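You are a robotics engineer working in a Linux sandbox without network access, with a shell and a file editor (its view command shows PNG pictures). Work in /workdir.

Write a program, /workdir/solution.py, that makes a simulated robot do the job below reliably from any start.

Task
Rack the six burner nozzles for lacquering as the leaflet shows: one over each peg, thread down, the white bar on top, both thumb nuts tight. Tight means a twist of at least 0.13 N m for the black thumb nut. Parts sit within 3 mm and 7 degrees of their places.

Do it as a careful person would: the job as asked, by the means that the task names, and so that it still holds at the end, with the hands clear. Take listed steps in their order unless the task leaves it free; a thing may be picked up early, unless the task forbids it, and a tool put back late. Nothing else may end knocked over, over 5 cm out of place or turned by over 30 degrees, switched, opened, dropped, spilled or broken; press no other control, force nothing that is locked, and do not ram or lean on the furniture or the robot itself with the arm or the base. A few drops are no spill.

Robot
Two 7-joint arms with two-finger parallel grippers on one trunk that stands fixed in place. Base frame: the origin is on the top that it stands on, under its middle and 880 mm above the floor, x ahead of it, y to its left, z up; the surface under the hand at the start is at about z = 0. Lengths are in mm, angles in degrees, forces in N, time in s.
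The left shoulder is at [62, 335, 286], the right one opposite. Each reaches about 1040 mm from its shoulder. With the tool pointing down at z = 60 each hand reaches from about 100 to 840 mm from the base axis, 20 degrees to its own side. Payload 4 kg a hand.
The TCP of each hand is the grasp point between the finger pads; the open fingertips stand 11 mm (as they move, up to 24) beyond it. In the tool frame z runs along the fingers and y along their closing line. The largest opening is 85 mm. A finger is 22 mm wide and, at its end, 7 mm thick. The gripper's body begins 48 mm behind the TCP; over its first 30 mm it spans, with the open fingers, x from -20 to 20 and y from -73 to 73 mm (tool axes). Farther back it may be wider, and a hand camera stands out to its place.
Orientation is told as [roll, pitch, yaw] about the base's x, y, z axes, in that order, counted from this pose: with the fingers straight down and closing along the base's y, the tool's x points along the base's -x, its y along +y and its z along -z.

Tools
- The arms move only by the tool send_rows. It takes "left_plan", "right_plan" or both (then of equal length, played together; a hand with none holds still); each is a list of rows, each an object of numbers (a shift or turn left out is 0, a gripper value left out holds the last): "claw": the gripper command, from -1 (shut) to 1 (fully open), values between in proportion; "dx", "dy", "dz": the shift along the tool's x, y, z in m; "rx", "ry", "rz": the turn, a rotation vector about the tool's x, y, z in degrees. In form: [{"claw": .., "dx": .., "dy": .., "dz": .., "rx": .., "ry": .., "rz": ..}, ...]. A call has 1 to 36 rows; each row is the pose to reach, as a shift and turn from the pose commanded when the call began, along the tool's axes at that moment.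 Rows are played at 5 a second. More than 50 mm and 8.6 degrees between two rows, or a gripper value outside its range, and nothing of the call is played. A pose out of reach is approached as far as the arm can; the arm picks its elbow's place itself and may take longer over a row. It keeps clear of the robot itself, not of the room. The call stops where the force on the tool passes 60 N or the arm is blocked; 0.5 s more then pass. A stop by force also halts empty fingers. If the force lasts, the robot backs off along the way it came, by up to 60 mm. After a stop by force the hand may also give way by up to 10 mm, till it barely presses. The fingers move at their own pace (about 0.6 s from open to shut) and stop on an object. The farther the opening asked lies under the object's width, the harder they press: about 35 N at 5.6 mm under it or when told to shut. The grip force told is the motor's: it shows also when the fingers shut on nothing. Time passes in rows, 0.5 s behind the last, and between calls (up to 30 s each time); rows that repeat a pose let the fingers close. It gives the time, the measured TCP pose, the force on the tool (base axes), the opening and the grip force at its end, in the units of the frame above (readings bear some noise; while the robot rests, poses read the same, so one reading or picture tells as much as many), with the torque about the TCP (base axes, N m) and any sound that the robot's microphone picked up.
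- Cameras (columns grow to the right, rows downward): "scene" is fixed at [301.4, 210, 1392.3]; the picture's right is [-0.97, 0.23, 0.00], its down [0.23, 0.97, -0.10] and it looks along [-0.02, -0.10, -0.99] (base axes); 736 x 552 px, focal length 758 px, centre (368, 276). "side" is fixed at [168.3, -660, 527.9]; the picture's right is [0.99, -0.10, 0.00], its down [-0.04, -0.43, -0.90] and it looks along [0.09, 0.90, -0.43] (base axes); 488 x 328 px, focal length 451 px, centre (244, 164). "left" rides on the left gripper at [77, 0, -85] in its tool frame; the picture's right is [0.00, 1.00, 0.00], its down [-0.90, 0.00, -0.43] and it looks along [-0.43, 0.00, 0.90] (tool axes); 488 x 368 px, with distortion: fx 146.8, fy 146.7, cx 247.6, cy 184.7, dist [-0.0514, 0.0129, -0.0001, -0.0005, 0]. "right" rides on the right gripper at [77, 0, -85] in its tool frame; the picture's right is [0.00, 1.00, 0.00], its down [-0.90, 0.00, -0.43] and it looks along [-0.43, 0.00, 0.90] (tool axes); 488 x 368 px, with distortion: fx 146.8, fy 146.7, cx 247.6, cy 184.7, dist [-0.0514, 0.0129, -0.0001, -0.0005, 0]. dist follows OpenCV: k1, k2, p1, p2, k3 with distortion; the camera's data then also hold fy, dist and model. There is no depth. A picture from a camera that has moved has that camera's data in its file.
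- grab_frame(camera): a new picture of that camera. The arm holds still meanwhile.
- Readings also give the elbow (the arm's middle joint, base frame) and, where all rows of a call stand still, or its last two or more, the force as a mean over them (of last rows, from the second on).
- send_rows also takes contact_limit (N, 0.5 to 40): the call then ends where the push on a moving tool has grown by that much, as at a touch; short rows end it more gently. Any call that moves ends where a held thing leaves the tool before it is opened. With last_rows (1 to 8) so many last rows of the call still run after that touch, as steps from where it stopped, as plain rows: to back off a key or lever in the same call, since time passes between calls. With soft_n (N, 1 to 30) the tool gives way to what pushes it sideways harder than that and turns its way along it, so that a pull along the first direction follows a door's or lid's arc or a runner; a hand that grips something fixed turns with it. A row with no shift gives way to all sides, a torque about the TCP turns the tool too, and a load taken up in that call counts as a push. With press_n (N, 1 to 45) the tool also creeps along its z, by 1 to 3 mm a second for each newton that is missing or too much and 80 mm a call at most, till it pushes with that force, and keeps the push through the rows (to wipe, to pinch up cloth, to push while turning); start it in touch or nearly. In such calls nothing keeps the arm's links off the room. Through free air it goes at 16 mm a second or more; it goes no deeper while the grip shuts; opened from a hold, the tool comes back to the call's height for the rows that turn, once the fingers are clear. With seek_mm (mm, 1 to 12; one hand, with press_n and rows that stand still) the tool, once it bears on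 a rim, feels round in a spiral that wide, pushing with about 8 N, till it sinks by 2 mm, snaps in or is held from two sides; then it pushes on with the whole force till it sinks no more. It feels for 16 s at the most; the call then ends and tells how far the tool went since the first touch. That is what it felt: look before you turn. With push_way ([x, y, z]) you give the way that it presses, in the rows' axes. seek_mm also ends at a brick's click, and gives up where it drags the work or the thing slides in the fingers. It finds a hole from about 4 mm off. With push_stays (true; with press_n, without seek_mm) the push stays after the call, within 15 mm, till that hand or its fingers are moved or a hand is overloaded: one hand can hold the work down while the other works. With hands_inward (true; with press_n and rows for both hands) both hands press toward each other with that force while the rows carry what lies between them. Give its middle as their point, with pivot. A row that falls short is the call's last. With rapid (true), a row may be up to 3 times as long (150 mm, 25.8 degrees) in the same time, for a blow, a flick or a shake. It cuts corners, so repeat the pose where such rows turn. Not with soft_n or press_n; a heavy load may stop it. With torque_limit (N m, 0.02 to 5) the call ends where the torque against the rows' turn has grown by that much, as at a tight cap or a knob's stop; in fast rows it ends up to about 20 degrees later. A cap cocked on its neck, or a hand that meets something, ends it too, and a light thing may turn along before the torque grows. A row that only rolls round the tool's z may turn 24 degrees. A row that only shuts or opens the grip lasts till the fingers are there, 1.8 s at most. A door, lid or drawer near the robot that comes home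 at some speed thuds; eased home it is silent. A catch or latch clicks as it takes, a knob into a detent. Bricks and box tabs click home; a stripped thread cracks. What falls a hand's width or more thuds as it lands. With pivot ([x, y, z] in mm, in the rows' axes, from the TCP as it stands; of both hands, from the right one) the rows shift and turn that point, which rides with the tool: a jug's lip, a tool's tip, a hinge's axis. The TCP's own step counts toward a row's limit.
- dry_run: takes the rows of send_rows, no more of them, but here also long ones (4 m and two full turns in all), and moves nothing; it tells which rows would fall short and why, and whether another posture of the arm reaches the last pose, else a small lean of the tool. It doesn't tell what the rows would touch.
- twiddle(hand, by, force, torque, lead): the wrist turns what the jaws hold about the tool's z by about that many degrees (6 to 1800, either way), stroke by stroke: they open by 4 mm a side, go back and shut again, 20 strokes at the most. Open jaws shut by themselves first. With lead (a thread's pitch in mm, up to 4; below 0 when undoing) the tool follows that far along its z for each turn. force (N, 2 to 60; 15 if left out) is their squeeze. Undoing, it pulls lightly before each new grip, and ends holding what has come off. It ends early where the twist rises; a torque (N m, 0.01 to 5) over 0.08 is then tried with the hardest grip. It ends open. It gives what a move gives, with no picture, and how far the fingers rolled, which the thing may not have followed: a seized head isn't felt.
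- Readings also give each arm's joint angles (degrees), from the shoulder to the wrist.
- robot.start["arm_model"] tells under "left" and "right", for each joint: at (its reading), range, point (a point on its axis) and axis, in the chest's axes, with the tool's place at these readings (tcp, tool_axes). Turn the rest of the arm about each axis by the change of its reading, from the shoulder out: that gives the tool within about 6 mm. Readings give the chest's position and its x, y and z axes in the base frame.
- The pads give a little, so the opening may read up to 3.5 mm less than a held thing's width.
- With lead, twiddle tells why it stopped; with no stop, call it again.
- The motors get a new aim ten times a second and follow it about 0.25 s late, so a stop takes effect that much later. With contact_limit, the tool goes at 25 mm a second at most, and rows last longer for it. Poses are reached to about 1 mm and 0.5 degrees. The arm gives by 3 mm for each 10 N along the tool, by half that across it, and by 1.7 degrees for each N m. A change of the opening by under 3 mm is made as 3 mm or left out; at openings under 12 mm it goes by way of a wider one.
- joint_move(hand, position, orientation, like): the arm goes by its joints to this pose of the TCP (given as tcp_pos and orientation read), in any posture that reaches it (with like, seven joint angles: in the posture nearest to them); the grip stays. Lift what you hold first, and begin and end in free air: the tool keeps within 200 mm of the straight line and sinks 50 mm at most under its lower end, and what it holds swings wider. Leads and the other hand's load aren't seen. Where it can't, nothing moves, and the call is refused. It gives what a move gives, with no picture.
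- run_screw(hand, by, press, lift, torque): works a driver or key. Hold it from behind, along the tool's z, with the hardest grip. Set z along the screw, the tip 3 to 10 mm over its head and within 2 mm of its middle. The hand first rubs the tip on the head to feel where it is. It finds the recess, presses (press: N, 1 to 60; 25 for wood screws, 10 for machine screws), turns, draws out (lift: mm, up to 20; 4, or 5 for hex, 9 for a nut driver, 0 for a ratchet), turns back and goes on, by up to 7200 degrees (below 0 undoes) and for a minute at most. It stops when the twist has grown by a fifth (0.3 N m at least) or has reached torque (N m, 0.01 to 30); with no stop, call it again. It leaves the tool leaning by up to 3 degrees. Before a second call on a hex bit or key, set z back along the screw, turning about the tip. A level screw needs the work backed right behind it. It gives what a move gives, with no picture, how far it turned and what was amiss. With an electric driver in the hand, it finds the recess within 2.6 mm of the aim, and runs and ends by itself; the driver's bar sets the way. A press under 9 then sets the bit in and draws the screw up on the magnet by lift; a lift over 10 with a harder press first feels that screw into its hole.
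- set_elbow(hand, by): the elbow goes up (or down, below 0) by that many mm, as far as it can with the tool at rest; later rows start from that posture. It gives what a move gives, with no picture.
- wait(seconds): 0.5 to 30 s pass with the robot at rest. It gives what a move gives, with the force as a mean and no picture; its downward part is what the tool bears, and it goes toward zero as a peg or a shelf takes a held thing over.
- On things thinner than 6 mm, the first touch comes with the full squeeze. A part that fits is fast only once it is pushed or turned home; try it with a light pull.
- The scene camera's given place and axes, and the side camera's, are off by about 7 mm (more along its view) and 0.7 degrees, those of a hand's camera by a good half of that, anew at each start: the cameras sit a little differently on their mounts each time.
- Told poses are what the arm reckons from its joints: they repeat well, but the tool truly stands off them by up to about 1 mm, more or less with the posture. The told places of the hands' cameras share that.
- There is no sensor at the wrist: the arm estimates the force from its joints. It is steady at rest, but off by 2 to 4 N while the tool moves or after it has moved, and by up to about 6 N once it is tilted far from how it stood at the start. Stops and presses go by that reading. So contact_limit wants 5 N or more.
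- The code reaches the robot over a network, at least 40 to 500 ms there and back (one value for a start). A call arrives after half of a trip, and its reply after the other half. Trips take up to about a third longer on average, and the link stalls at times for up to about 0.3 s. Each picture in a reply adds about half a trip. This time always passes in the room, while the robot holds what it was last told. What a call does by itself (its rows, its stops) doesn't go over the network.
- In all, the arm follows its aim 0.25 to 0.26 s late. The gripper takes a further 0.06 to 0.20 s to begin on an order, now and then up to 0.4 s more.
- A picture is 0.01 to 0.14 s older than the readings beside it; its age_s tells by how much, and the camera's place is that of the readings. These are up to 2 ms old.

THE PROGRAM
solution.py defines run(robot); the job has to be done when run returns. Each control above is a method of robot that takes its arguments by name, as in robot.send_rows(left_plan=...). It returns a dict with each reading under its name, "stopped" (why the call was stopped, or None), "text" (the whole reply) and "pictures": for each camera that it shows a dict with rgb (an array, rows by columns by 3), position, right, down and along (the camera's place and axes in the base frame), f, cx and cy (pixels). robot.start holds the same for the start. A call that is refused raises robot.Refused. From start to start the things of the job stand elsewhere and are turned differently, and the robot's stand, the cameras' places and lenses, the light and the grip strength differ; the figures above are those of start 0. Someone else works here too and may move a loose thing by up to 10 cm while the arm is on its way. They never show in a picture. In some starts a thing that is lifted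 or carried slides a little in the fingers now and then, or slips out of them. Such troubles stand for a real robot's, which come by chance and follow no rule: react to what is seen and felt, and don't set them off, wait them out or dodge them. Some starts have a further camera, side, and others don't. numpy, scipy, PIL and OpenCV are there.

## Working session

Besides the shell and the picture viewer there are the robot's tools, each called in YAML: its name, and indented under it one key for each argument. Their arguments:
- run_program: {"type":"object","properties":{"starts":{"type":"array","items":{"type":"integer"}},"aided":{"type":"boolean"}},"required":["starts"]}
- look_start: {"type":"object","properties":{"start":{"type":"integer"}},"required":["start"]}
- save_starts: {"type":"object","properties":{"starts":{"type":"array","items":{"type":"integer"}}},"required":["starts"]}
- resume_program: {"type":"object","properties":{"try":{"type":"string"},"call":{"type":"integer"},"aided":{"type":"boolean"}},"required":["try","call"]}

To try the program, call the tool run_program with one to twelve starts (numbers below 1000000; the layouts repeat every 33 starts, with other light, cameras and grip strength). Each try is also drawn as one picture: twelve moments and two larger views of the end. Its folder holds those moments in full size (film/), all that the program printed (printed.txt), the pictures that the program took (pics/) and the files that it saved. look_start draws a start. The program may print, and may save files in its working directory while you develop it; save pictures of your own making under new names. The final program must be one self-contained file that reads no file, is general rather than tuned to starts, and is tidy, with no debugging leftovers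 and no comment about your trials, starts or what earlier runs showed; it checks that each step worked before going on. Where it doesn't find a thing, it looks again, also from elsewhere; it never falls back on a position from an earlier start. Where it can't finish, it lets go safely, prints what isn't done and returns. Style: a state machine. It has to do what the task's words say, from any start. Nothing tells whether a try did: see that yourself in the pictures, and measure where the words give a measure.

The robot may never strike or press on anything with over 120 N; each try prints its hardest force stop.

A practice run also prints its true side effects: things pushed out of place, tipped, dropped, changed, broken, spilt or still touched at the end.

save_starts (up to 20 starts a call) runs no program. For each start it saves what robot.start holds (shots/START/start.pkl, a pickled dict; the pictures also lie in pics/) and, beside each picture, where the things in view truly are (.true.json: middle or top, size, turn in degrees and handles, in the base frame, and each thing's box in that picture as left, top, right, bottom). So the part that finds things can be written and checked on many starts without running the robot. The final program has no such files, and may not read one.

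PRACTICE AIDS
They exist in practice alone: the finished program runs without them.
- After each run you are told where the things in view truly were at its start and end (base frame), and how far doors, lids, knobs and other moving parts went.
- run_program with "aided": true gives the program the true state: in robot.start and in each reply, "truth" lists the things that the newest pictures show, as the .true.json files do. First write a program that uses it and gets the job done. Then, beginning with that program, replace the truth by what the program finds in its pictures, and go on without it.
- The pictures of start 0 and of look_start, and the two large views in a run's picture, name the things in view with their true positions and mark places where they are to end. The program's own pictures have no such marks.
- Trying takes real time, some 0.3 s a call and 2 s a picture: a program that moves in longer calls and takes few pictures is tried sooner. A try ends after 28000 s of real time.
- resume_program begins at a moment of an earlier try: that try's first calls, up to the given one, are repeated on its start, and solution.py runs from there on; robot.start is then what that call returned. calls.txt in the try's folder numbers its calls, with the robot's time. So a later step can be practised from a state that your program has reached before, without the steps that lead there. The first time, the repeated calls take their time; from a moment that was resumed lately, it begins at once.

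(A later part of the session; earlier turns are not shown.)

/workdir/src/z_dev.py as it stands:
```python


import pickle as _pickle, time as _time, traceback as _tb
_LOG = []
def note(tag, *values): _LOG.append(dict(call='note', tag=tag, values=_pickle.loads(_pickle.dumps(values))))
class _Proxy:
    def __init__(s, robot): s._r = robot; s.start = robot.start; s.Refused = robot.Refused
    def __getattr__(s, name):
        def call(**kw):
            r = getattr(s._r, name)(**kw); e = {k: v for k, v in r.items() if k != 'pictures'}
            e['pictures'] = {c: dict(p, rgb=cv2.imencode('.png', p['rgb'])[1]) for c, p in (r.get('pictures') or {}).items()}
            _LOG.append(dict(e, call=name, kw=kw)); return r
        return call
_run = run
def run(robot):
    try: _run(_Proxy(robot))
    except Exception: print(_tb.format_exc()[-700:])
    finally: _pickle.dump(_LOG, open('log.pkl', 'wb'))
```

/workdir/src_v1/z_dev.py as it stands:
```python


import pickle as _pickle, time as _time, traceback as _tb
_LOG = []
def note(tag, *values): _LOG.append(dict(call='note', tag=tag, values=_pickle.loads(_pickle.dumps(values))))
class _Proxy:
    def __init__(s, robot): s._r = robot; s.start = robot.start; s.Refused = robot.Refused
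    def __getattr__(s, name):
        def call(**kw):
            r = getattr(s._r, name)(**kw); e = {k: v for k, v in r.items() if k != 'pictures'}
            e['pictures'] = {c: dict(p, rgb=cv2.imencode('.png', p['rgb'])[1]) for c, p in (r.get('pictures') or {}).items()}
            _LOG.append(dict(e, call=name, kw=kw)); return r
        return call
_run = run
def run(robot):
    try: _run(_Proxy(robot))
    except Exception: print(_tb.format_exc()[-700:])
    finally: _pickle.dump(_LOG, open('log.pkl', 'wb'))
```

View /workdir/v/a.png

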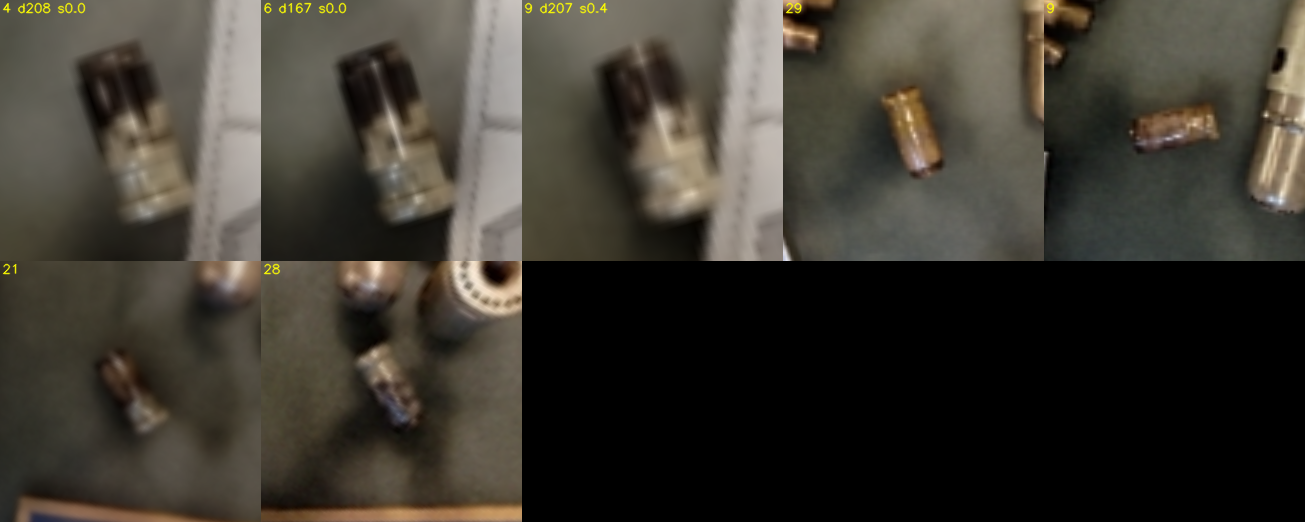

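```bash
cd /workdir && ls && wc -l src/*.py && cat build.sh && cat src/a_geometry.py
```

```text
base.py
build.sh
cam.py
e1.py
e2.py
e3.py
e4.py
ed.py
ex1.py
ex2.py
ex3.py
ex4.py
ex5.py
ex6.py
ex7.py
ex8.py
lf.py
lg.py
m1.py
m2.py
m3.py
m4.py
m5.py
m6.py
mkexp.py
pics
runs
seg.py
shots
sm.py
solution.py
src
src_v1
start0
t1.py
tab.py
tab2.py
tc.py
v
vw.py
  120 src/a_geometry.py
  306 src/b_vision.py
  128 src/c_hand.py
  494 src/d_job.py
   18 src/z_dev.py
 1066 total
#!/bin/sh
cd /workdir; cat src/[a-y]_*.py src/z_dev.py > solution.py; python -c "import solution"
"""Rack six burner nozzles, lay the keeper bar on them and tighten both thumb nuts.

Lengths are in mm and angles in degrees, in the base frame. A tool pose is
[x, y, z, yaw, lean about x, lean about y]; a frame on the bench is [x, y, yaw].
"""
import itertools

import cv2
import numpy as np
from scipy import ndimage, optimize
from scipy.spatial.transform import Rotation

# The parts.
PLATE_SIZE, PLATE_TOP = (178.0, 60.0), 10.0
PEGS, PEG_TOP = (55.0, 33.0, 11.0, -11.0, -33.0, -55.0), 28.0
STUDS, STUD_TOP = (78.0, -78.0), 66.0
NOZZLE_WIDTH, NOZZLE_HEIGHT, NOZZLE_BORE = 16.0, 34.0, 5.3
BAR_SIZE, BAR_THICKNESS, BAR_HOLE = (176.0, 20.0), 8.0, 3.5
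BAR_TOP_ON_BOARD, BAR_TOP_ON_RACK = 27.0, 52.5
BOARD_SIZE, BOARD_TOP = (180.0, 100.0), 9.0
NUT_WIDTH, NUT_HEIGHT, NUT_BORE, NUT_PITCH = 22.0, 16.0, 2.7, 1.0
NOZZLE_TOP_ON_RACK, NUT_TOP_AT_FIRST = 44.5, 74.5
BAR_RESTS = ((-55.0, -25.0), (55.0, -25.0))

# The hand.
CAMERA = (77.0, 0.0, -85.0)
LAST_FREE_ROW = 196
TRAVEL_HEIGHT = 125.0
# Corners of the hand in its tool frame: camera, knuckles, the box opposite the camera and the wrist.
HAND_OUTLINE = np.array([(x, side * y, z) for side in (-1, 1) for x, y, z in (
    (97, 0, -80), (97, 22, -80), (97, 22, -125), (60, 42, -80), (20, 64, -48), (-20, 64, -48), (-40, 35, -85),
    (-53, 20, -85), (-53, 0, -85), (-53, 20, -125), (-35, 35, -180), (-35, 35, -240), (-35, 35, -300))], float)
# Where the top of each part lies in the tool frame while it is held, and where along the rack its plate is taken.
NOZZLE_GRIP, BAR_GRIP, NUT_GRIP, NUT_TURNING_GRIP = (0, 0, 10.0), (0, 0, 15.0), (0, 0, 15.0), (0, 0, 14.0)
PLATE_GRIP = 45.0
NUT_TILT = 36.0

# The arms.
RIGHT_SHOULDER, LEFT_SHOULDER = (60.0, -330.0), (60.0, 330.0)
UPRIGHT_REACH, SHOULDER_GAP = 716.0, 124.0

# The work.
SURVEY_STATIONS = ((50, -85), (50, -190), (50, -295), (-70, -295), (-70, -190), (-70, -85), (-190, -85), (-190, -190),
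                   (-190, -295))
FREE_TURN = 2100.0
SEATING_TWIST, FINAL_TWIST = 0.2, 0.27
MOST_SETBACKS = 2


# ---------------------------------------------------------------- geometry

def heading(yaw):
    return np.array([np.cos(np.radians(yaw)), np.sin(np.radians(yaw))])


def wrap(angle, period=360.0):
    return (angle + period / 2) % period - period / 2


def from_frame(frame, points):
    """Points (2-D or 3-D) given in a frame on the bench, in the base frame."""
    out = np.array(points, float)
    out[..., :2] = out[..., :2] @ np.array([heading(frame[2]), heading(frame[2] + 90)]) + frame[:2]
    return out


def to_frame(frame, points):
    out = np.array(points, float)
    out[..., :2] = (out[..., :2] - frame[:2]) @ np.array([heading(frame[2]), heading(frame[2] + 90)]).T
    return out


def pose(xy, z, yaw, lean=(0.0, 0.0)):
    return np.array([xy[0], xy[1], z, yaw, lean[0], lean[1]], float)


def at_height(tool, z):
    return pose(tool, z, tool[3], tool[4:])


def lean_toward(direction, angle):
    """The lean that takes the wrist toward this compass direction."""
    return angle * heading(direction + 90)


def tool_axes(tool):
    turn = Rotation.from_rotvec([tool[4], tool[5], 0], degrees=True) * Rotation.from_euler("z", tool[3], degrees=True)
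    return turn.as_matrix() @ np.diag([-1.0, 1.0, -1.0])


def from_tool(tool, points):
    return np.asarray(points, float) @ tool_axes(tool).T + tool[:3]


def to_tool(tool, points):
    return (np.asarray(points, float) - tool[:3]) @ tool_axes(tool)


def tool_for(place, yaw, tilt, held=(0.0, 0.0, 0.0)):
    """The pose that brings a point of the tool frame to a place. The tilt leans the wrist away from the camera."""
    tool = pose(place, place[2], yaw, lean_toward(yaw, tilt))
    tool[:3] = from_tool(tool, -np.asarray(held))
    return tool


def camera_over(xy, z, yaw, tilt=0.0):
    """The pose with the TCP at height z and the hand camera right above xy."""
    return at_height(tool_for([xy[0], xy[1], 0], yaw, tilt, CAMERA), z)


def box_distance(points, centre, half_size):
    """How far 2-D points lie outside a box; below 0 inside it."""
    outside = np.abs(points - centre) - half_size
    return np.linalg.norm(np.maximum(outside, 0), axis=-1) + np.minimum(outside.max(axis=-1), 0)


def grid(frame, half_size, step, z):
    """Points of a level grid round a frame: columns run along its x, rows along its y."""
    x, y = (step * np.arange(-round(half / step), round(half / step) + 1) for half in half_size)
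    return from_frame(frame, np.dstack([*np.meshgrid(x, y), np.full((len(y), len(x)), z)]))
```

```bash
cd /workdir && cat src/b_vision.py
```

```text
# ------------------------------------------------------------------ vision

class View:
    """A picture of a hand camera. The mount is that camera's shift and turn off its told place."""

    def __init__(self, picture, tool, mount):
        self.tool = tool
        colour = picture["rgb"].astype(np.float32)
        self.grey = colour.mean(axis=2)
        self.log = np.log(colour + 15)
        self.told_position = np.array(picture["position"], float)
        left, _, right = np.linalg.svd(np.column_stack([picture["right"], picture["down"], picture["along"]]))
        self.told_axes = left @ right
        self.focal = np.array([picture["f"], picture.get("fy", picture["f"])], float)
        self.centre = np.array([picture["cx"], picture["cy"]]) - 0.5
        self.distortion = np.array(picture.get("dist", np.zeros(5)), float)
        self.remount(mount)

    def remount(self, mount):
        self.position = self.told_position + self.told_axes @ mount[:3]
        self.axes = self.told_axes @ Rotation.from_rotvec(mount[3:], degrees=True).as_matrix()

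    @property
    def lightness(self):
        return self.log.mean(axis=2)

    @property
    def blueness(self):
        return self.log[..., 2] - self.log[..., 0]

    def project(self, points):
        local = (np.asarray(points, float) - self.position) @ self.axes
        x, y = (np.clip(local[..., i] / np.maximum(local[..., 2], 1e-3), -4, 4) for i in (0, 1))
        k1, k2, p1, p2, k3 = self.distortion
        r = x * x + y * y
        gain = 1 + r * (k1 + r * (k2 + r * k3))
        bent = [x * gain + 2 * p1 * x * y + p2 * (r + 2 * x * x), y * gain + p1 * (r + 2 * y * y) + 2 * p2 * x * y]
        return np.stack(bent, axis=-1) * self.focal + self.centre

    def slant(self, points):
        """Tangent of the angle off the vertical under which the points are seen."""
        offset = np.asarray(points) - self.position
        return np.hypot(offset[..., 0], offset[..., 1]) / np.maximum(-offset[..., 2], 1)

    def slide(self, point, z):
        """Where the line of sight through a point is at height z."""
        return self.position + (point - self.position) * (z - self.position[2]) / (point[2] - self.position[2])

    def sample(self, points, image, between_fingers=False):
        """The image at a 2-D array of points, and which of them are in sight."""
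        u, v = np.moveaxis(self.project(points).astype(np.float32), -1, 0)
        last_row = image.shape[0] - 2 if between_fingers else LAST_FREE_ROW
        seen = (u > 1) & (u < image.shape[1] - 2) & (v > 1) & (v < last_row)
        return cv2.remap(image, u, v, cv2.INTER_LINEAR, borderMode=cv2.BORDER_REPLICATE), seen


def peaks(score, least, spacing):
    """Indices of the local maxima of a map, best first."""
    found = np.argwhere((score > least) & (score == ndimage.maximum_filter(score, spacing)))
    return sorted(map(tuple, found), key=lambda index: -score[index])


def search_rectangle(view, image, size, z):
    """The level rectangle of this size that stands out best from its surroundings: (score, frame)."""
    step, best = 2.0, (-1.0, None)
    radius = 1.3 * (view.position[2] - z)
    plan, seen = view.sample(grid([*view.position[:2], 0], (radius, radius), step, z), image)
    seen = ndimage.minimum_filter(seen, 5).astype(np.float32)
    middle = len(plan) // 2
    half = [round(side / step / 2) for side in size]
    for yaw in np.arange(-90.0, 90.0, 2.5):
        turn = cv2.getRotationMatrix2D((middle, middle), yaw, 1)
        turned, valid = (cv2.warpAffine(layer, turn, plan.shape) for layer in (plan, seen))
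        sides = []
        for axis, reach, window in ((0, half[1], (2 * half[0] - 3, 1)), (1, half[0], (1, 2 * half[1] - 3))):
            rise = np.clip((np.roll(turned, -2, axis) - np.roll(turned, 2, axis)) / 0.4, -1, 1) * valid
            rise = cv2.blur(rise, window)
            sides += [np.roll(rise, reach, axis), -np.roll(rise, -reach, axis)]
        score = (np.min(sides, axis=0) + np.mean(sides, axis=0)) / 2
        if score.max() > best[0]:
            row, column = np.unravel_index(cv2.blur(score, (3, 3)).argmax(), score.shape)
            centre = from_frame([*view.position[:2], yaw], step * np.array([column - middle, row - middle]))
            best = (float(score.max()), np.array([*centre, yaw]))
    return best


def strongest_rise(profiles, offsets, smoothing):
    """For each row of samples, the offset at which it rises most steeply and that slope."""
    slope = ndimage.gaussian_filter1d(profiles, smoothing, axis=1, order=1, mode="nearest") / (offsets[1] - offsets[0])
    top, height = slope.argmax(axis=1), slope.max(axis=1)
    weight = np.maximum(slope - 0.5 * height[:, None], 0)
    run = np.cumsum(weight == 0, axis=1)
    weight = weight * (run == run[np.arange(len(run)), top][:, None]) + 1e-9
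    return weight @ offsets / weight.sum(axis=1), height


def robust_solve(matrix, values, scale, damping):
    """Damped least squares that discounts outliers: (solution, residuals)."""
    weight = np.ones(len(values))
    for _ in range(8):
        weighted = matrix * weight[:, None]
        solution = np.linalg.solve(weighted.T @ matrix + np.diag(damping), weighted.T @ values)
        residuals = values - matrix @ solution
        weight = 1 / (1 + (residuals / scale) ** 2)
    return solution, residuals


def fit_rectangle(view, frame, size, z, reaches=(6, 3, 2.5), ridge=0.0):
    """Fit the outline of a light rectangle: (frame, share of it that was found, its excess in size).

    The middle of both short sides is left out over a half width of ridge.
    """
    along = np.linspace(4 - size[0] / 2, size[0] / 2 - 4, 30)
    across = np.linspace(ridge + 1, size[1] / 2 - 4, 5)
    rim = [(x, s * size[1] / 2, z, 0, s, 0) for s in (-1, 1) for x in along]
    rim += [(s * size[0] / 2, t * y, z, s, 0, 0) for s in (-1, 1) for t in (-1, 1) for y in across]
    points, normals = np.hsplit(np.array(rim), 2)
    lever = np.radians(points[:, 0] * normals[:, 1] - points[:, 1] * normals[:, 0])
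    matrix = np.column_stack([normals[:, :2], lever, np.ones(len(points))])
    frame = np.array(frame, float)
    for reach in reaches:
        offsets = np.arange(-reach - 1, reach + 1.01, 0.2)
        profiles, seen = view.sample(from_frame(frame, points[:, None] + offsets[:, None] * normals[:, None]), view.grey)
        shift, slope = strongest_rise(-profiles, offsets, 3)
        seen = seen.all(axis=1)
        use = seen & (slope > 5)
        if use.sum() < 20:
            return frame, 0.0, 0.0
        change, residuals = robust_solve(matrix[use], shift[use], reach / 10, [0.01] * 4)
        frame = np.array([*from_frame(frame, change[:2]), frame[2] + change[2]])
    return frame, np.sum(np.abs(residuals) < 0.6) / seen.sum(), change[3]


def fit_circle(view, centre, radius, reach=2.5, image=None):
    """Fit a level circle that is darker inside than outside: (centre, radius, scatter)."""
    centre = np.array(centre, float)
    spokes = np.column_stack([heading(np.arange(0, 360, 15)).T, np.zeros(24)])
    radii = np.arange(max(radius - reach - 1, 0), radius + reach, 0.1)
    matrix = np.column_stack([spokes[:, :2], np.ones(24)])
    for _ in range(4):
        profiles, _ = view.sample(centre + radii[:, None] * spokes[:, None], view.grey if image is None else image, True)
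        found, _ = strongest_rise(profiles, radii, 5)
        change, residuals = robust_solve(matrix, found, 0.3, [1e-6] * 3)
        centre[:2] += change[:2]
    return centre, change[2], np.median(np.abs(residuals))


def band_mean(plan, step, inner, outer):
    """The mean of a plan between two radii round each of its points."""
    span = round(outer / step) + 1
    radius = np.hypot(*np.mgrid[-span:span + 1, -span:span + 1]) * step
    kernel = 1.0 * ((radius >= inner) & (radius <= outer))
    return cv2.filter2D(plan, -1, kernel / kernel.sum())


def ring_contrast(plan, step, inner, outer):
    """By how much a ring of radius outer is lighter, on its darker half, than the band inner within it."""
    span = round((outer + 2) / step)
    y, x = np.mgrid[-span:span + 1, -span:span + 1] * step
    radius, angle = np.hypot(x, y), np.arctan2(y, x)
    kernels = [np.exp(4 * np.cos(angle - k * np.pi / 4) - (radius - outer) ** 2) for k in range(8)]
    sectors = [cv2.filter2D(plan, -1, kernel / kernel.sum()) for kernel in kernels]
    return np.log((np.sort(sectors, axis=0)[:4].mean(axis=0) + 10) / (band_mean(plan, step, *inner) + 10))


def bore_score(view, points, step, between_fingers=False):
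    """How much each point of a grid looks like a nozzle's dark bore in its thin, bright rim, and where it is in sight."""
    plan, seen = view.sample(points, view.grey, between_fingers)
    seen = ndimage.minimum_filter(seen, round(15 / step))
    score = ring_contrast(plan, step, (0, 3.7), 6.6)
    if not between_fingers:
        thin = np.log((band_mean(plan, step, 6.0, 7.6) + 10) / (band_mean(plan, step, 8.4, 10.0) + 10))
        score *= np.clip(1 + 4 * thin, 0, 1)
    return score * seen, seen


def locate_bore(view, near, radius):
    """The nozzle bore that shows best within a radius of a point, at the point's height: (centre, score)."""
    points = grid([near[0], near[1], 0], (radius + 10, radius + 10), 0.5, near[2])
    score, _ = bore_score(view, points, 0.5, True)
    score[np.linalg.norm(points - near, axis=2) > radius] = -1
    best = np.unravel_index(score.argmax(), score.shape)
    centre, _, scatter = fit_circle(view, points[best], NOZZLE_BORE)
    sharp = scatter < 0.4 and np.linalg.norm(centre - points[best]) < 2
    return centre if sharp else points[best], float(score[best])


def calibrate(views):
    """The camera mount under which the bores seen from different places and yaws coincide, or None."""
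    owners, rays = [], []
    for index, view in enumerate(views):
        points = grid([*view.position[:2], 0], (200, 200), 1.0, NOZZLE_HEIGHT)
        score = bore_score(view, points, 1.0)[0] * (view.slant(points) < 1.1)
        for peak in peaks(score, 0.6, 13)[:8]:
            centre, radius, scatter = fit_circle(view, points[peak], NOZZLE_BORE)
            if scatter < 0.3 and abs(radius - NOZZLE_BORE) < 1.2:
                owners.append(index)
                rays.append((centre - view.position) @ view.axes)
    if len(rays) < 10:
        return None
    owners, rays = np.array(owners), np.array(rays)
    axes = np.array([views[index].told_axes for index in owners])
    positions = np.array([views[index].told_position for index in owners])
    first, second = np.nonzero(owners[:, None] < owners)

    def gaps(trial):
        origin = positions + axes @ trial[:3]
        way = np.einsum("nij,nj->ni", axes, Rotation.from_rotvec(trial[3:], degrees=True).apply(rays))
        spots = origin[:, :2] + way[:, :2] * (NOZZLE_HEIGHT - origin[:, 2:]) / way[:, 2:]
        return spots[first] - spots[second]

    def refined(trial):
        for gate in (6.0, 3.0, 1.5):
            same = np.linalg.norm(gaps(trial), axis=1) < gate
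            trial = optimize.least_squares(lambda x: np.r_[gaps(x)[same].ravel(), x[:3] / 20, x[3:] / 2], trial,
                                           loss="cauchy", f_scale=gate / 5).x
        return trial

    def agreement(trial, scale):
        return np.exp(-np.sum(gaps(trial) ** 2, axis=1) / scale ** 2).sum()

    trials = [np.r_[shift, 0, 0, 0] for shift in itertools.product(np.arange(-18.0, 19, 3), repeat=3)]
    trials = sorted(trials, key=lambda trial: -agreement(trial, 4.0))[:6]
    mount = max(map(refined, trials), key=lambda trial: agreement(trial, 1.0))
    note("agreement", len(rays), agreement(mount, 1.0), agreement(mount, 8.0))
    return mount if agreement(mount, 1.0) > max(12, 0.5 * agreement(mount, 8.0)) else None


def find_nozzles(views, frame, half_size):
    """Places where the views agree on a bore at a standing nozzle's height, best first: [(xy, score)]."""
    points = grid(frame, half_size, 1.0, NOZZLE_HEIGHT)
    total, weights = 0.0, 0.4
    for view in views:
        score, seen = bore_score(view, points, 1.0)
        weight = seen * np.exp(-(view.slant(points) / 0.8) ** 2)
        total, weights = total + weight * score, weights + weight
    score = total / weights
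    return [(points[peak][:2], float(score[peak])) for peak in peaks(score, 0.45, 15)]


class Clutter:
    """What stands high enough on the mat to be in the fingers' way, carved out of several views."""

    STEP = 1.5

    def __init__(self, views):
        self.masks = [(view, self.not_mat(view)) for view in views]

    @staticmethod
    def not_mat(view):
        log = cv2.GaussianBlur(view.log, (0, 0), 0.8)
        redness, lightness = log[..., 0] - log[..., 1], log.mean(axis=2)
        slope = np.hypot(*np.gradient(cv2.GaussianBlur(lightness, (0, 0), 1.0)))
        rough = cv2.dilate(slope, np.ones((9, 9)))[:LAST_FREE_ROW]
        mat = np.nonzero(rough <= np.percentile(rough, 25))
        cues = [(redness - np.median(redness[mat]) - 0.04) / 0.08, (lightness - np.median(lightness[mat]) - 0.3) / 0.25,
                (slope - 0.05) / 0.08]
        mask = np.clip(np.max(cues, axis=0), 0, 1).astype(np.float32)
        return cv2.morphologyEx(mask, cv2.MORPH_CLOSE, cv2.getStructuringElement(cv2.MORPH_ELLIPSE, (7, 7)))

    def obstacles(self, xy, radius=60, heights=(15, 21)):
        """Points round xy that no view shows to be free at these heights."""
        solid = True
        for z in heights:
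            points, belief = grid([xy[0], xy[1], 0], (radius, radius), self.STEP, z), 1.0
            for view, mask in self.masks:
                taken, seen = view.sample(points, mask)
                belief = belief * np.where(seen & (view.slant(points) < 1.1), 0.25 + 0.75 * taken, 1)
            solid = solid & (belief > 0.3)
        return points[solid][:, :2]


def nut_score(view, points, step, between_fingers=False):
    """How much each point of a grid looks like the black bore in a nut's even, dark top, and where it is in sight."""
    plan, seen = view.sample(points, view.grey, between_fingers)
    seen = ndimage.minimum_filter(seen, round(15 / step))
    return np.minimum(ring_contrast(plan, step, (0, 1.8), 5.0), ring_contrast(plan, step, (0, 1.8), 8.0)) * seen, seen


def locate_nut(view, near, radius):
    """The nut's bore that shows best within a radius of a point, at the point's height: (centre, score)."""
    points = grid([near[0], near[1], 0], (radius + 12, radius + 12), 0.5, near[2])
    score, _ = nut_score(view, points, 0.5, True)
    score[np.linalg.norm(points - near, axis=2) > radius] = -1
    best = np.unravel_index(score.argmax(), score.shape)
    centre, _, scatter = fit_circle(view, points[best], NUT_BORE)
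    sharp = scatter < 0.5 and np.linalg.norm(centre - points[best]) < 1.5
    return centre if sharp else points[best], float(score[best])


def find_nuts(view, points, step):
    """The tops of the nuts that lie flat at the height of a grid of points, best first."""
    score, _ = nut_score(view, points, step)
    note("nuts", [np.r_[points[peak][:2], score[peak]] for peak in peaks(score, 0.6, round(40 / step))])
    return [points[peak] for peak in peaks(score, 0.9, round(40 / step))]


def shows_nozzle(view, rack, x):
    """Whether the flanks of a nozzle show, dark against the plate, beside the peg at x."""
    flanks = [(x + along, across, 38) for along in (-3, 0, 3) for across in (-6.2, -5.4, 5.4, 6.2)]
    plate = [(along, across, PLATE_TOP) for along in range(-60, 61, 10) for across in (-22, 22)]
    shades = [np.median(view.sample(from_frame(rack, [points]), view.lightness)[0]) for points in (plate, flanks)]
    note("shade", shades[0] - shades[1])
    return shades[0] - shades[1] > 0.33
```

```bash
cd /workdir && cat src/c_hand.py src/z_dev.py
```

```text
# ------------------------------------------------------------------ motion

class Setback(Exception):
    """A step didn't work, and the job has to take stock."""


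class Hand:
    """One arm. Rows count from the pose last commanded, so that pose is kept as aim."""

    def __init__(self, robot, side):
        self.robot, self.side = robot, side
        self.reply = robot.wait(seconds=0.5)
        self.mount = np.zeros(6)
        self.aim = np.zeros(6)
        self.trust_reading()

    def reading(self, name):
        return np.array(self.reply[f"{self.side}_{name}"], float)

    @property
    def width(self):
        return float(self.reading("gripper_width"))

    @property
    def measured(self):
        turn = Rotation.from_euler("xyz", self.reading("orientation"), degrees=True)
        up = turn.apply([0, 0, 1])
        lean = lean_toward(np.degrees(np.arctan2(up[1], up[0])), np.degrees(np.arctan2(np.hypot(*up[:2]), up[2])))
        yaw = (Rotation.from_rotvec([*lean, 0], degrees=True).inv() * turn).as_rotvec(degrees=True)[2]
        return np.array([*self.reading("tcp_pos"), self.aim[3] + wrap(yaw - self.aim[3]), *lean])

    def trust_reading(self):
        self.aim, self.variance, self.turns = self.measured, 0.3, 1

    def correct_aim(self, origin):
        """Average the scatter of single landings out of the aim."""
        error, moved = self.measured - self.aim, self.aim - origin
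        if np.linalg.norm(moved[:3]) > 1.5:
            self.variance += (0.0015 * np.linalg.norm(moved[:3])) ** 2
            gain = self.variance / (self.variance + 0.14)
            self.aim[:3] += gain * error[:3]
            self.variance *= 1 - gain
        if np.linalg.norm(moved[3:]) > 1:
            self.turns = min(self.turns + 1, 8)
            self.aim[3:] += error[3:] / self.turns

    def spread(self, path, step, turn):
        """Poses from the aim along a path, at most a step and a turn apart."""
        poses, last = [], self.aim
        for goal in path:
            change = goal - last
            count = int(np.ceil(max(np.linalg.norm(change[:3]) / step, np.linalg.norm(change[3:]) / turn, 1)))
            poses += [last + change * (i + 1) / count for i in range(count)]
            last = goal
        return poses

    def rows(self, poses, width=None):
        axes, rows = tool_axes(self.aim), []
        for tool in poses:
            turn = Rotation.from_matrix(axes.T @ tool_axes(tool)).as_rotvec(degrees=True)
            values = [*to_tool(self.aim, tool[:3]) / 1000, *turn] + ([] if width is None else [width / 42.5 - 1])
            rows.append(dict(zip(("dx", "dy", "dz", "rx", "ry", "rz", "claw"), map(float, values))))
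        return {f"{self.side}_plan": rows}

    def reaches(self, *path):
        try:
            return "every row is in reach" in self.robot.dry_run(**self.rows(self.spread(path, 100, 30)))["text"]
        except self.robot.Refused:
            return False

    def move(self, *path, width=None, step=40.0, turn=8.0, touching=False, **options):
        """Go along a path; returns why the robot stopped short, or None."""
        poses = self.spread(path, step, turn)
        for first in range(0, len(poses), 36):
            origin, part = self.aim, poses[first:first + 36]
            self.reply = self.robot.send_rows(**self.rows(part, width), **options)
            self.aim = part[-1].copy()
            if self.reply["stopped"]:
                self.aim = origin
                fine = np.array([origin] + self.spread(part, 0.1, 0.2))
                gaps = fine - self.measured
                gaps[:, 3] = wrap(gaps[:, 3])
                self.aim = fine[np.linalg.norm(gaps, axis=1).argmin()]
            astray = "out of reach" in self.reply["text"] or np.linalg.norm(self.measured - self.aim) > 5
            if astray or "press_n" in options:
                self.trust_reading()
            elif not (touching or self.reply["stopped"]):
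                self.correct_aim(origin)
            if self.reply["stopped"] or (astray and "press_n" not in options):
                return self.reply["stopped"] or "a pose was out of reach"
        return None

    def go(self, *path, **options):
        """Move through free air."""
        stop = self.move(*path, **options)
        if stop:
            raise Setback(stop)

    def grip(self, width):
        self.move(self.aim, width=width)
        return self.width

    def lower(self, z, step=4.0, limit=8.0):
        """Go down gently, to this height or to the first touch."""
        self.move(at_height(self.aim, z), step=step, touching=True, contact_limit=limit)

    def feel_in(self, radius):
        """Press straight down and feel round for the fit."""
        self.move(self.aim, self.aim, self.aim, press_n=8, seek_mm=radius, push_way=(-tool_axes(self.aim)[2]).tolist())

    def rise(self, z=TRAVEL_HEIGHT, step=25.0):
        if self.aim[2] < z - 1:
            self.go(at_height(self.aim, z), step=step)

    def screw(self, angle, twist):
        """One stroke on a nut: (how far it went, whether it reached the twist)."""
        self.reply = self.robot.twiddle(hand=self.side, by=float(angle), force=15, torque=twist, lead=NUT_PITCH)
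        self.aim[3] -= self.reply["fingers rolled"]
        self.trust_reading()
        stop = self.reply["stopped"]
        if stop and "twist" not in stop:
            raise Setback(stop)
        return self.reply["fingers rolled"], bool(stop)

    def look(self):
        return View(self.robot.grab_frame(camera=self.side)["pictures"][self.side], self.measured, self.mount)


import pickle as _pickle, time as _time, traceback as _tb
_LOG = []
def note(tag, *values): _LOG.append(dict(call='note', tag=tag, values=_pickle.loads(_pickle.dumps(values))))
class _Proxy:
    def __init__(s, robot): s._r = robot; s.start = robot.start; s.Refused = robot.Refused
    def __getattr__(s, name):
        def call(**kw):
            r = getattr(s._r, name)(**kw); e = {k: v for k, v in r.items() if k != 'pictures'}
            e['pictures'] = {c: dict(p, rgb=cv2.imencode('.png', p['rgb'])[1]) for c, p in (r.get('pictures') or {}).items()}
            _LOG.append(dict(e, call=name, kw=kw)); return r
        return call
_run = run
def run(robot):
    try: _run(_Proxy(robot))
    except Exception: print(_tb.format_exc()[-700:])
    finally: _pickle.dump(_LOG, open('log.pkl', 'wb'))
```

```bash
cd /workdir && sed -n 1,260p src/d_job.py
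```

```text
# ----------------------------------------------------------------- the job

class Bench:
    """Where the rack and the parts board are, and how the working hand gets about between the tall things."""

    def __init__(self, hand):
        self.hand = hand
        self.rack = self.board = self.clutter = None

    def intrusion(self, poses):
        """How deep the hand gets into the room of the cleaner, behind the board, or of the leaflet, beside it."""
        corners = np.array([from_tool(tool, HAND_OUTLINE) for tool in poses])
        x, y, z = np.moveaxis(to_frame(self.board, corners), -1, 0)
        cleaner = np.min([x + 80, y - 68, 255 - z], axis=0)
        leaflet = np.min([x - 110 - 0.75 * z, 245 - z], axis=0)
        return max(cleaner.max(), leaflet.max(), 0)

    def route(self, goal, then):
        """A clear way to the goal from which the arm also reaches the poses that follow, or None."""
        hand, here = self.hand, self.hand.aim
        if self.intrusion([goal, *then]) > 0:
            return None
        out, back = (np.r_[from_frame(self.board, np.minimum(to_frame(self.board, end[:2]), (60, -50))), end[2:]]
                     for end in (here, goal))
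        hub = [*from_frame(self.board, [-50, -130]), max(here[2], goal[2])]
        ways = [[goal], [np.r_[here[:3], goal[3:]], goal], [np.r_[goal[:3], here[3:]], goal], [out, back, goal],
                [np.r_[hub, here[3:]], np.r_[hub, goal[3:]], goal]]
        allowed = self.intrusion([here])
        return next((way for way in ways if self.intrusion(hand.spread([*way, *then], 15, 8)) <= allowed
                     and hand.reaches(*way, *then)), None)

    def travel(self, plans, width=None):
        """Go to the first pose of the first plan (a list of poses) that can be carried out; returns it, or None."""
        for plan in plans:
            way = self.route(plan[0], plan[1:])
            if way:
                self.hand.go(*way, width=width)
                return plan
        return None

    def hover(self, goals, z, what, width=None):
        """Go to height z over the first of the goals that is in reach, and return that goal."""
        plan = self.travel([[at_height(goal, z), goal] for goal in goals], width)
        if plan is None:
            raise Setback(f"{what} is out of reach")
        return plan[1]

    def look_at(self, xy, z, yaw, period=45):
        """A view from right above xy, or None where the hand can't get there."""
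        plans = [[camera_over(xy, z, turned, tilt)] for turned in wrist_yaws(yaw, period)[:5] for tilt in (0, 12)]
        return self.hand.look() if self.travel(plans) else None

    def find_fixtures(self):
        """Find the rack and the parts board from high above."""
        best = {}
        self.hand.rise(280, 40)
        for xy in ((300, 130), (280, 0), (300, 290), (220, 130)):
            self.hand.move(camera_over(xy, 280, -90))
            view = self.hand.look()
            for name, image, size, z in (("rack", view.lightness, PLATE_SIZE, PLATE_TOP),
                                         ("board", view.blueness, BOARD_SIZE, BOARD_TOP)):
                found = search_rectangle(view, image, size, z)
                note("find " + name, *found)
                best[name] = max(best.get(name, found), found, key=lambda entry: entry[0])
            if min(score for score, _ in best.values()) > 0.65:
                break
        if min(score for score, _ in best.values()) < 0.45:
            raise Setback("the rack or the parts board wasn't found")
        self.rack = facing_right(best["rack"][1])
        self.board = best["board"][1] if self.board is None else self.board

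    def measure_rack(self, yaw=None):
        """Bring the rack's frame up to date, and return the view that it was measured in."""
        for _ in range(3):
            view = self.look_at(self.rack, TRAVEL_HEIGHT, self.rack[2] if yaw is None else yaw, 90)
            if view is None:
                break
            frame, share, excess = fit_rectangle(view, self.rack, PLATE_SIZE, PLATE_TOP, ridge=14)
            note("rack", frame, share, excess)
            if share > 0.6 and abs(excess) < 1.5:
                self.rack = frame
                return view
            score, frame = search_rectangle(view, view.lightness, PLATE_SIZE, PLATE_TOP)
            if score > 0.5:
                self.rack = facing_right(frame)
            else:
                self.find_fixtures()
        raise Setback("the rack couldn't be measured")

    def roomy_yaws(self, obstacles, xy, opening, yaw):
        """Yaws for a grip on something round: those with room for the fingers and near to this yaw first."""
        obstacles = obstacles[np.linalg.norm(obstacles - xy[:2], axis=1) > opening / 2]

        def cost(turned):
            gaps = box_distance(np.abs(to_frame([*xy[:2], turned], obstacles)), (0, opening / 2 + 6), (11, 7))
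            return np.sum(np.clip(1 - gaps / 6, 0, 1.5) ** 2) + abs(turned - yaw) / 15

        return sorted(wrist_yaws(yaw, 15), key=cost)

    def roomier_place(self):
        """The nearest frame to which the rack can be slid so that the hand gets to all of it."""
        obstacles = self.clutter.obstacles(self.rack, 200, (3, 7))
        obstacles = obstacles[box_distance(to_frame(self.rack, obstacles), 0, np.divide(PLATE_SIZE, 2)) > 7]

        def cost(frame):
            hit = False
            for share in (0.25, 0.5, 0.75, 1.0):
                local = to_frame(self.rack + share * (frame - self.rack), obstacles)
                hit = hit | (box_distance(local, 0, np.divide(PLATE_SIZE, 2)) < 3) | (box_distance(local, (PLATE_GRIP, 0), (11, 46)) < 0)
            return effort(frame) + hit.sum() / 4 - 5 * min(elbow_room(frame, STUDS + PEGS) - 4, 0)

        def effort(frame):
            return np.linalg.norm(frame - self.rack)

        frames = [self.rack + change for change in itertools.product(range(-40, 61, 4), range(-100, 21, 4), range(-24, 25, 4))]
        frames = sorted(frames, key=lambda frame: effort(frame) - 5 * min(elbow_room(frame, STUDS + PEGS) - 4, 0))
        best = min(frames[:800], key=cost)
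        note("shift", self.rack, best - self.rack, cost(best), effort(best), elbow_room(best, STUDS + PEGS))
        return best


def wrist_yaws(yaw, period):
    """The yaws in the wrist's range that equal this one up to a period, nearest to it first."""
    return sorted((y for y in yaw + period * np.arange(-24, 25) if -290 < y < 50), key=lambda y: abs(y - yaw))


def facing_right(frame):
    return np.array([*frame[:2], wrap(frame[2] + 90, 180) - 90])


def elbow_room(rack, spots):
    """The margin by which the upright right hand gets to these spots along the rack, past the left arm's foot."""
    points = from_frame(rack, [(x, 0) for x in spots])
    return min(UPRIGHT_REACH - np.linalg.norm(points - RIGHT_SHOULDER, axis=1).max(),
               np.linalg.norm(points - LEFT_SHOULDER, axis=1).min() - SHOULDER_GAP)


class Job:
    """The state machine: each state is a method that returns the next state, or None at the end."""

    def __init__(self, robot):
        self.hand, self.other = Hand(robot, "right"), Hand(robot, "left")
        self.bench = Bench(self.hand)
        self.views, self.nozzles = [], []
        self.calibrated = self.bar_on = self.shifted = False
        self.free_pegs, self.bare_studs, self.loose_nuts = list(PEGS), list(STUDS), list(STUDS)
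        self.turned = dict.fromkeys(STUDS, 0.0)
        self.source = self.held = None

    def left_to_do(self):
        return ", ".join(text for text, due in (
            (f"{len(self.free_pegs)} peg(s) without a nozzle", self.free_pegs), ("the bar is not on", not self.bar_on),
            (f"{len(self.bare_studs)} nut(s) not on", self.bare_studs),
            (f"{len(self.loose_nuts)} nut(s) not tight", self.loose_nuts)) if due)

    # ---- handling

    def grasp(self, grip, width, what):
        """Come down to a grip, shut the fingers and check by their opening that they hold the part."""
        hand = self.hand
        self.opening = hand.width
        hand.go(at_height(grip, min(hand.aim[2], grip[2] + 36)))
        hand.lower(grip[2], 5)
        if hand.measured[2] > grip[2] + 2.5:
            raise Setback(f"the fingers met something beside {what}")
        self.source = grip
        if abs(hand.grip(0) - width) > 2.2:
            raise Setback(f"the fingers missed {what}")

    def check_held(self, width, what):
        if abs(self.hand.width - width) > 3:
            raise Setback(f"{what} left the fingers")

    def fit_on(self, goal, slack, width, what, step=3.0):
        """Lower the held part to its goal, feeling for the fit where it stops more than the slack short, and let it go."""
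        hand, z = self.hand, goal[2]
        hand.lower(z - 1, step)
        note("fit", what, hand.measured[2] - z, hand.reading("force"))
        if hand.measured[2] > z + slack:
            hand.lower(z - 1, 1.5, 6)
            note("push", what, hand.measured[2] - z, hand.reading("force"))
        for radius in (2.5, 4):
            self.check_held(width, what)
            if hand.measured[2] > z + slack:
                hand.feel_in(radius)
                note("seek", what, hand.measured - goal, hand.reading("force"), hand.reply["stopped"])
        self.check_held(width, what)
        if hand.measured[2] > z + slack or np.linalg.norm((hand.measured - goal)[:2]) > 4.5:
            raise Setback(f"{what} didn't go on")
        self.release()

    def release(self):
        self.hand.grip(self.opening)
        self.source = None

    @property
    def tilt(self):
        """The tilt with which the held part was taken."""
        return self.source[4:] @ heading(self.source[3] + 90)

    # ---- states

    def park_other_arm(self):
        self.other.move(at_height(self.other.aim, max(400, self.other.aim[2])), pose((150, 720), 400, 40))
        return self.choose_step

    def choose_step(self):
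        if self.bench.rack is None:
            return self.find_fixtures
        if self.free_pegs and not self.nozzles:
            return self.survey
        if not self.shifted and elbow_room(self.bench.rack, self.free_pegs[:1] or STUDS) < 0:
            return self.shift_rack
        if self.free_pegs:
            return self.pick_nozzle
        if not self.bar_on:
            return self.pick_bar
        if any(self.turned[x] < FREE_TURN for x in self.loose_nuts if x not in self.bare_studs):
            return self.run_nut_down
        if self.bare_studs:
            return self.pick_nut
        return self.tighten_nut if self.loose_nuts else self.withdraw

    def regroup(self):
        """After a setback: put back what is still held, and get the hand clear."""
        hand = self.hand
        self.nozzles = []
        if self.source is not None:
            if hand.width > 5 and np.linalg.norm(hand.aim - self.source) > 4:
                hand.rise(step=8)
                self.bench.hover([self.source], TRAVEL_HEIGHT, "the part's place")
                hand.lower(self.source[2])
            self.release()
        hand.grip(max(hand.width, 26))
        hand.move(at_height(hand.aim, max(hand.aim[2], TRAVEL_HEIGHT)), step=15)
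        return self.check_rack if self.calibrated else self.choose_step

    def find_fixtures(self):
        self.bench.find_fixtures()
        return self.choose_step

    def survey(self):
        """Photograph the bench from a ring of places, and find the standing nozzles and what is round them."""
        bench, hand = self.bench, self.hand
        offset = np.array([-25, -30]) * (bool(self.views) and not self.calibrated)
        views = [bench.look_at(from_frame(bench.board, offset + xy), (140, 115)[i % 2], -200 + 28 * i)
                 for i, xy in enumerate(SURVEY_STATIONS)]
        views = [view for view in views if view]
        if not self.calibrated:
            views = self.views = self.views[-9:] + views
            mount = calibrate(views)
            if mount is None:
                raise Setback("too few nozzles were seen to calibrate the camera")
            note("mount", mount)
            hand.mount, self.calibrated = mount, True
            for view in views:
                view.remount(mount)
            view = bench.look_at(from_frame(bench.board, [0, -25]), TRAVEL_HEIGHT, bench.board[2] - 90)
```

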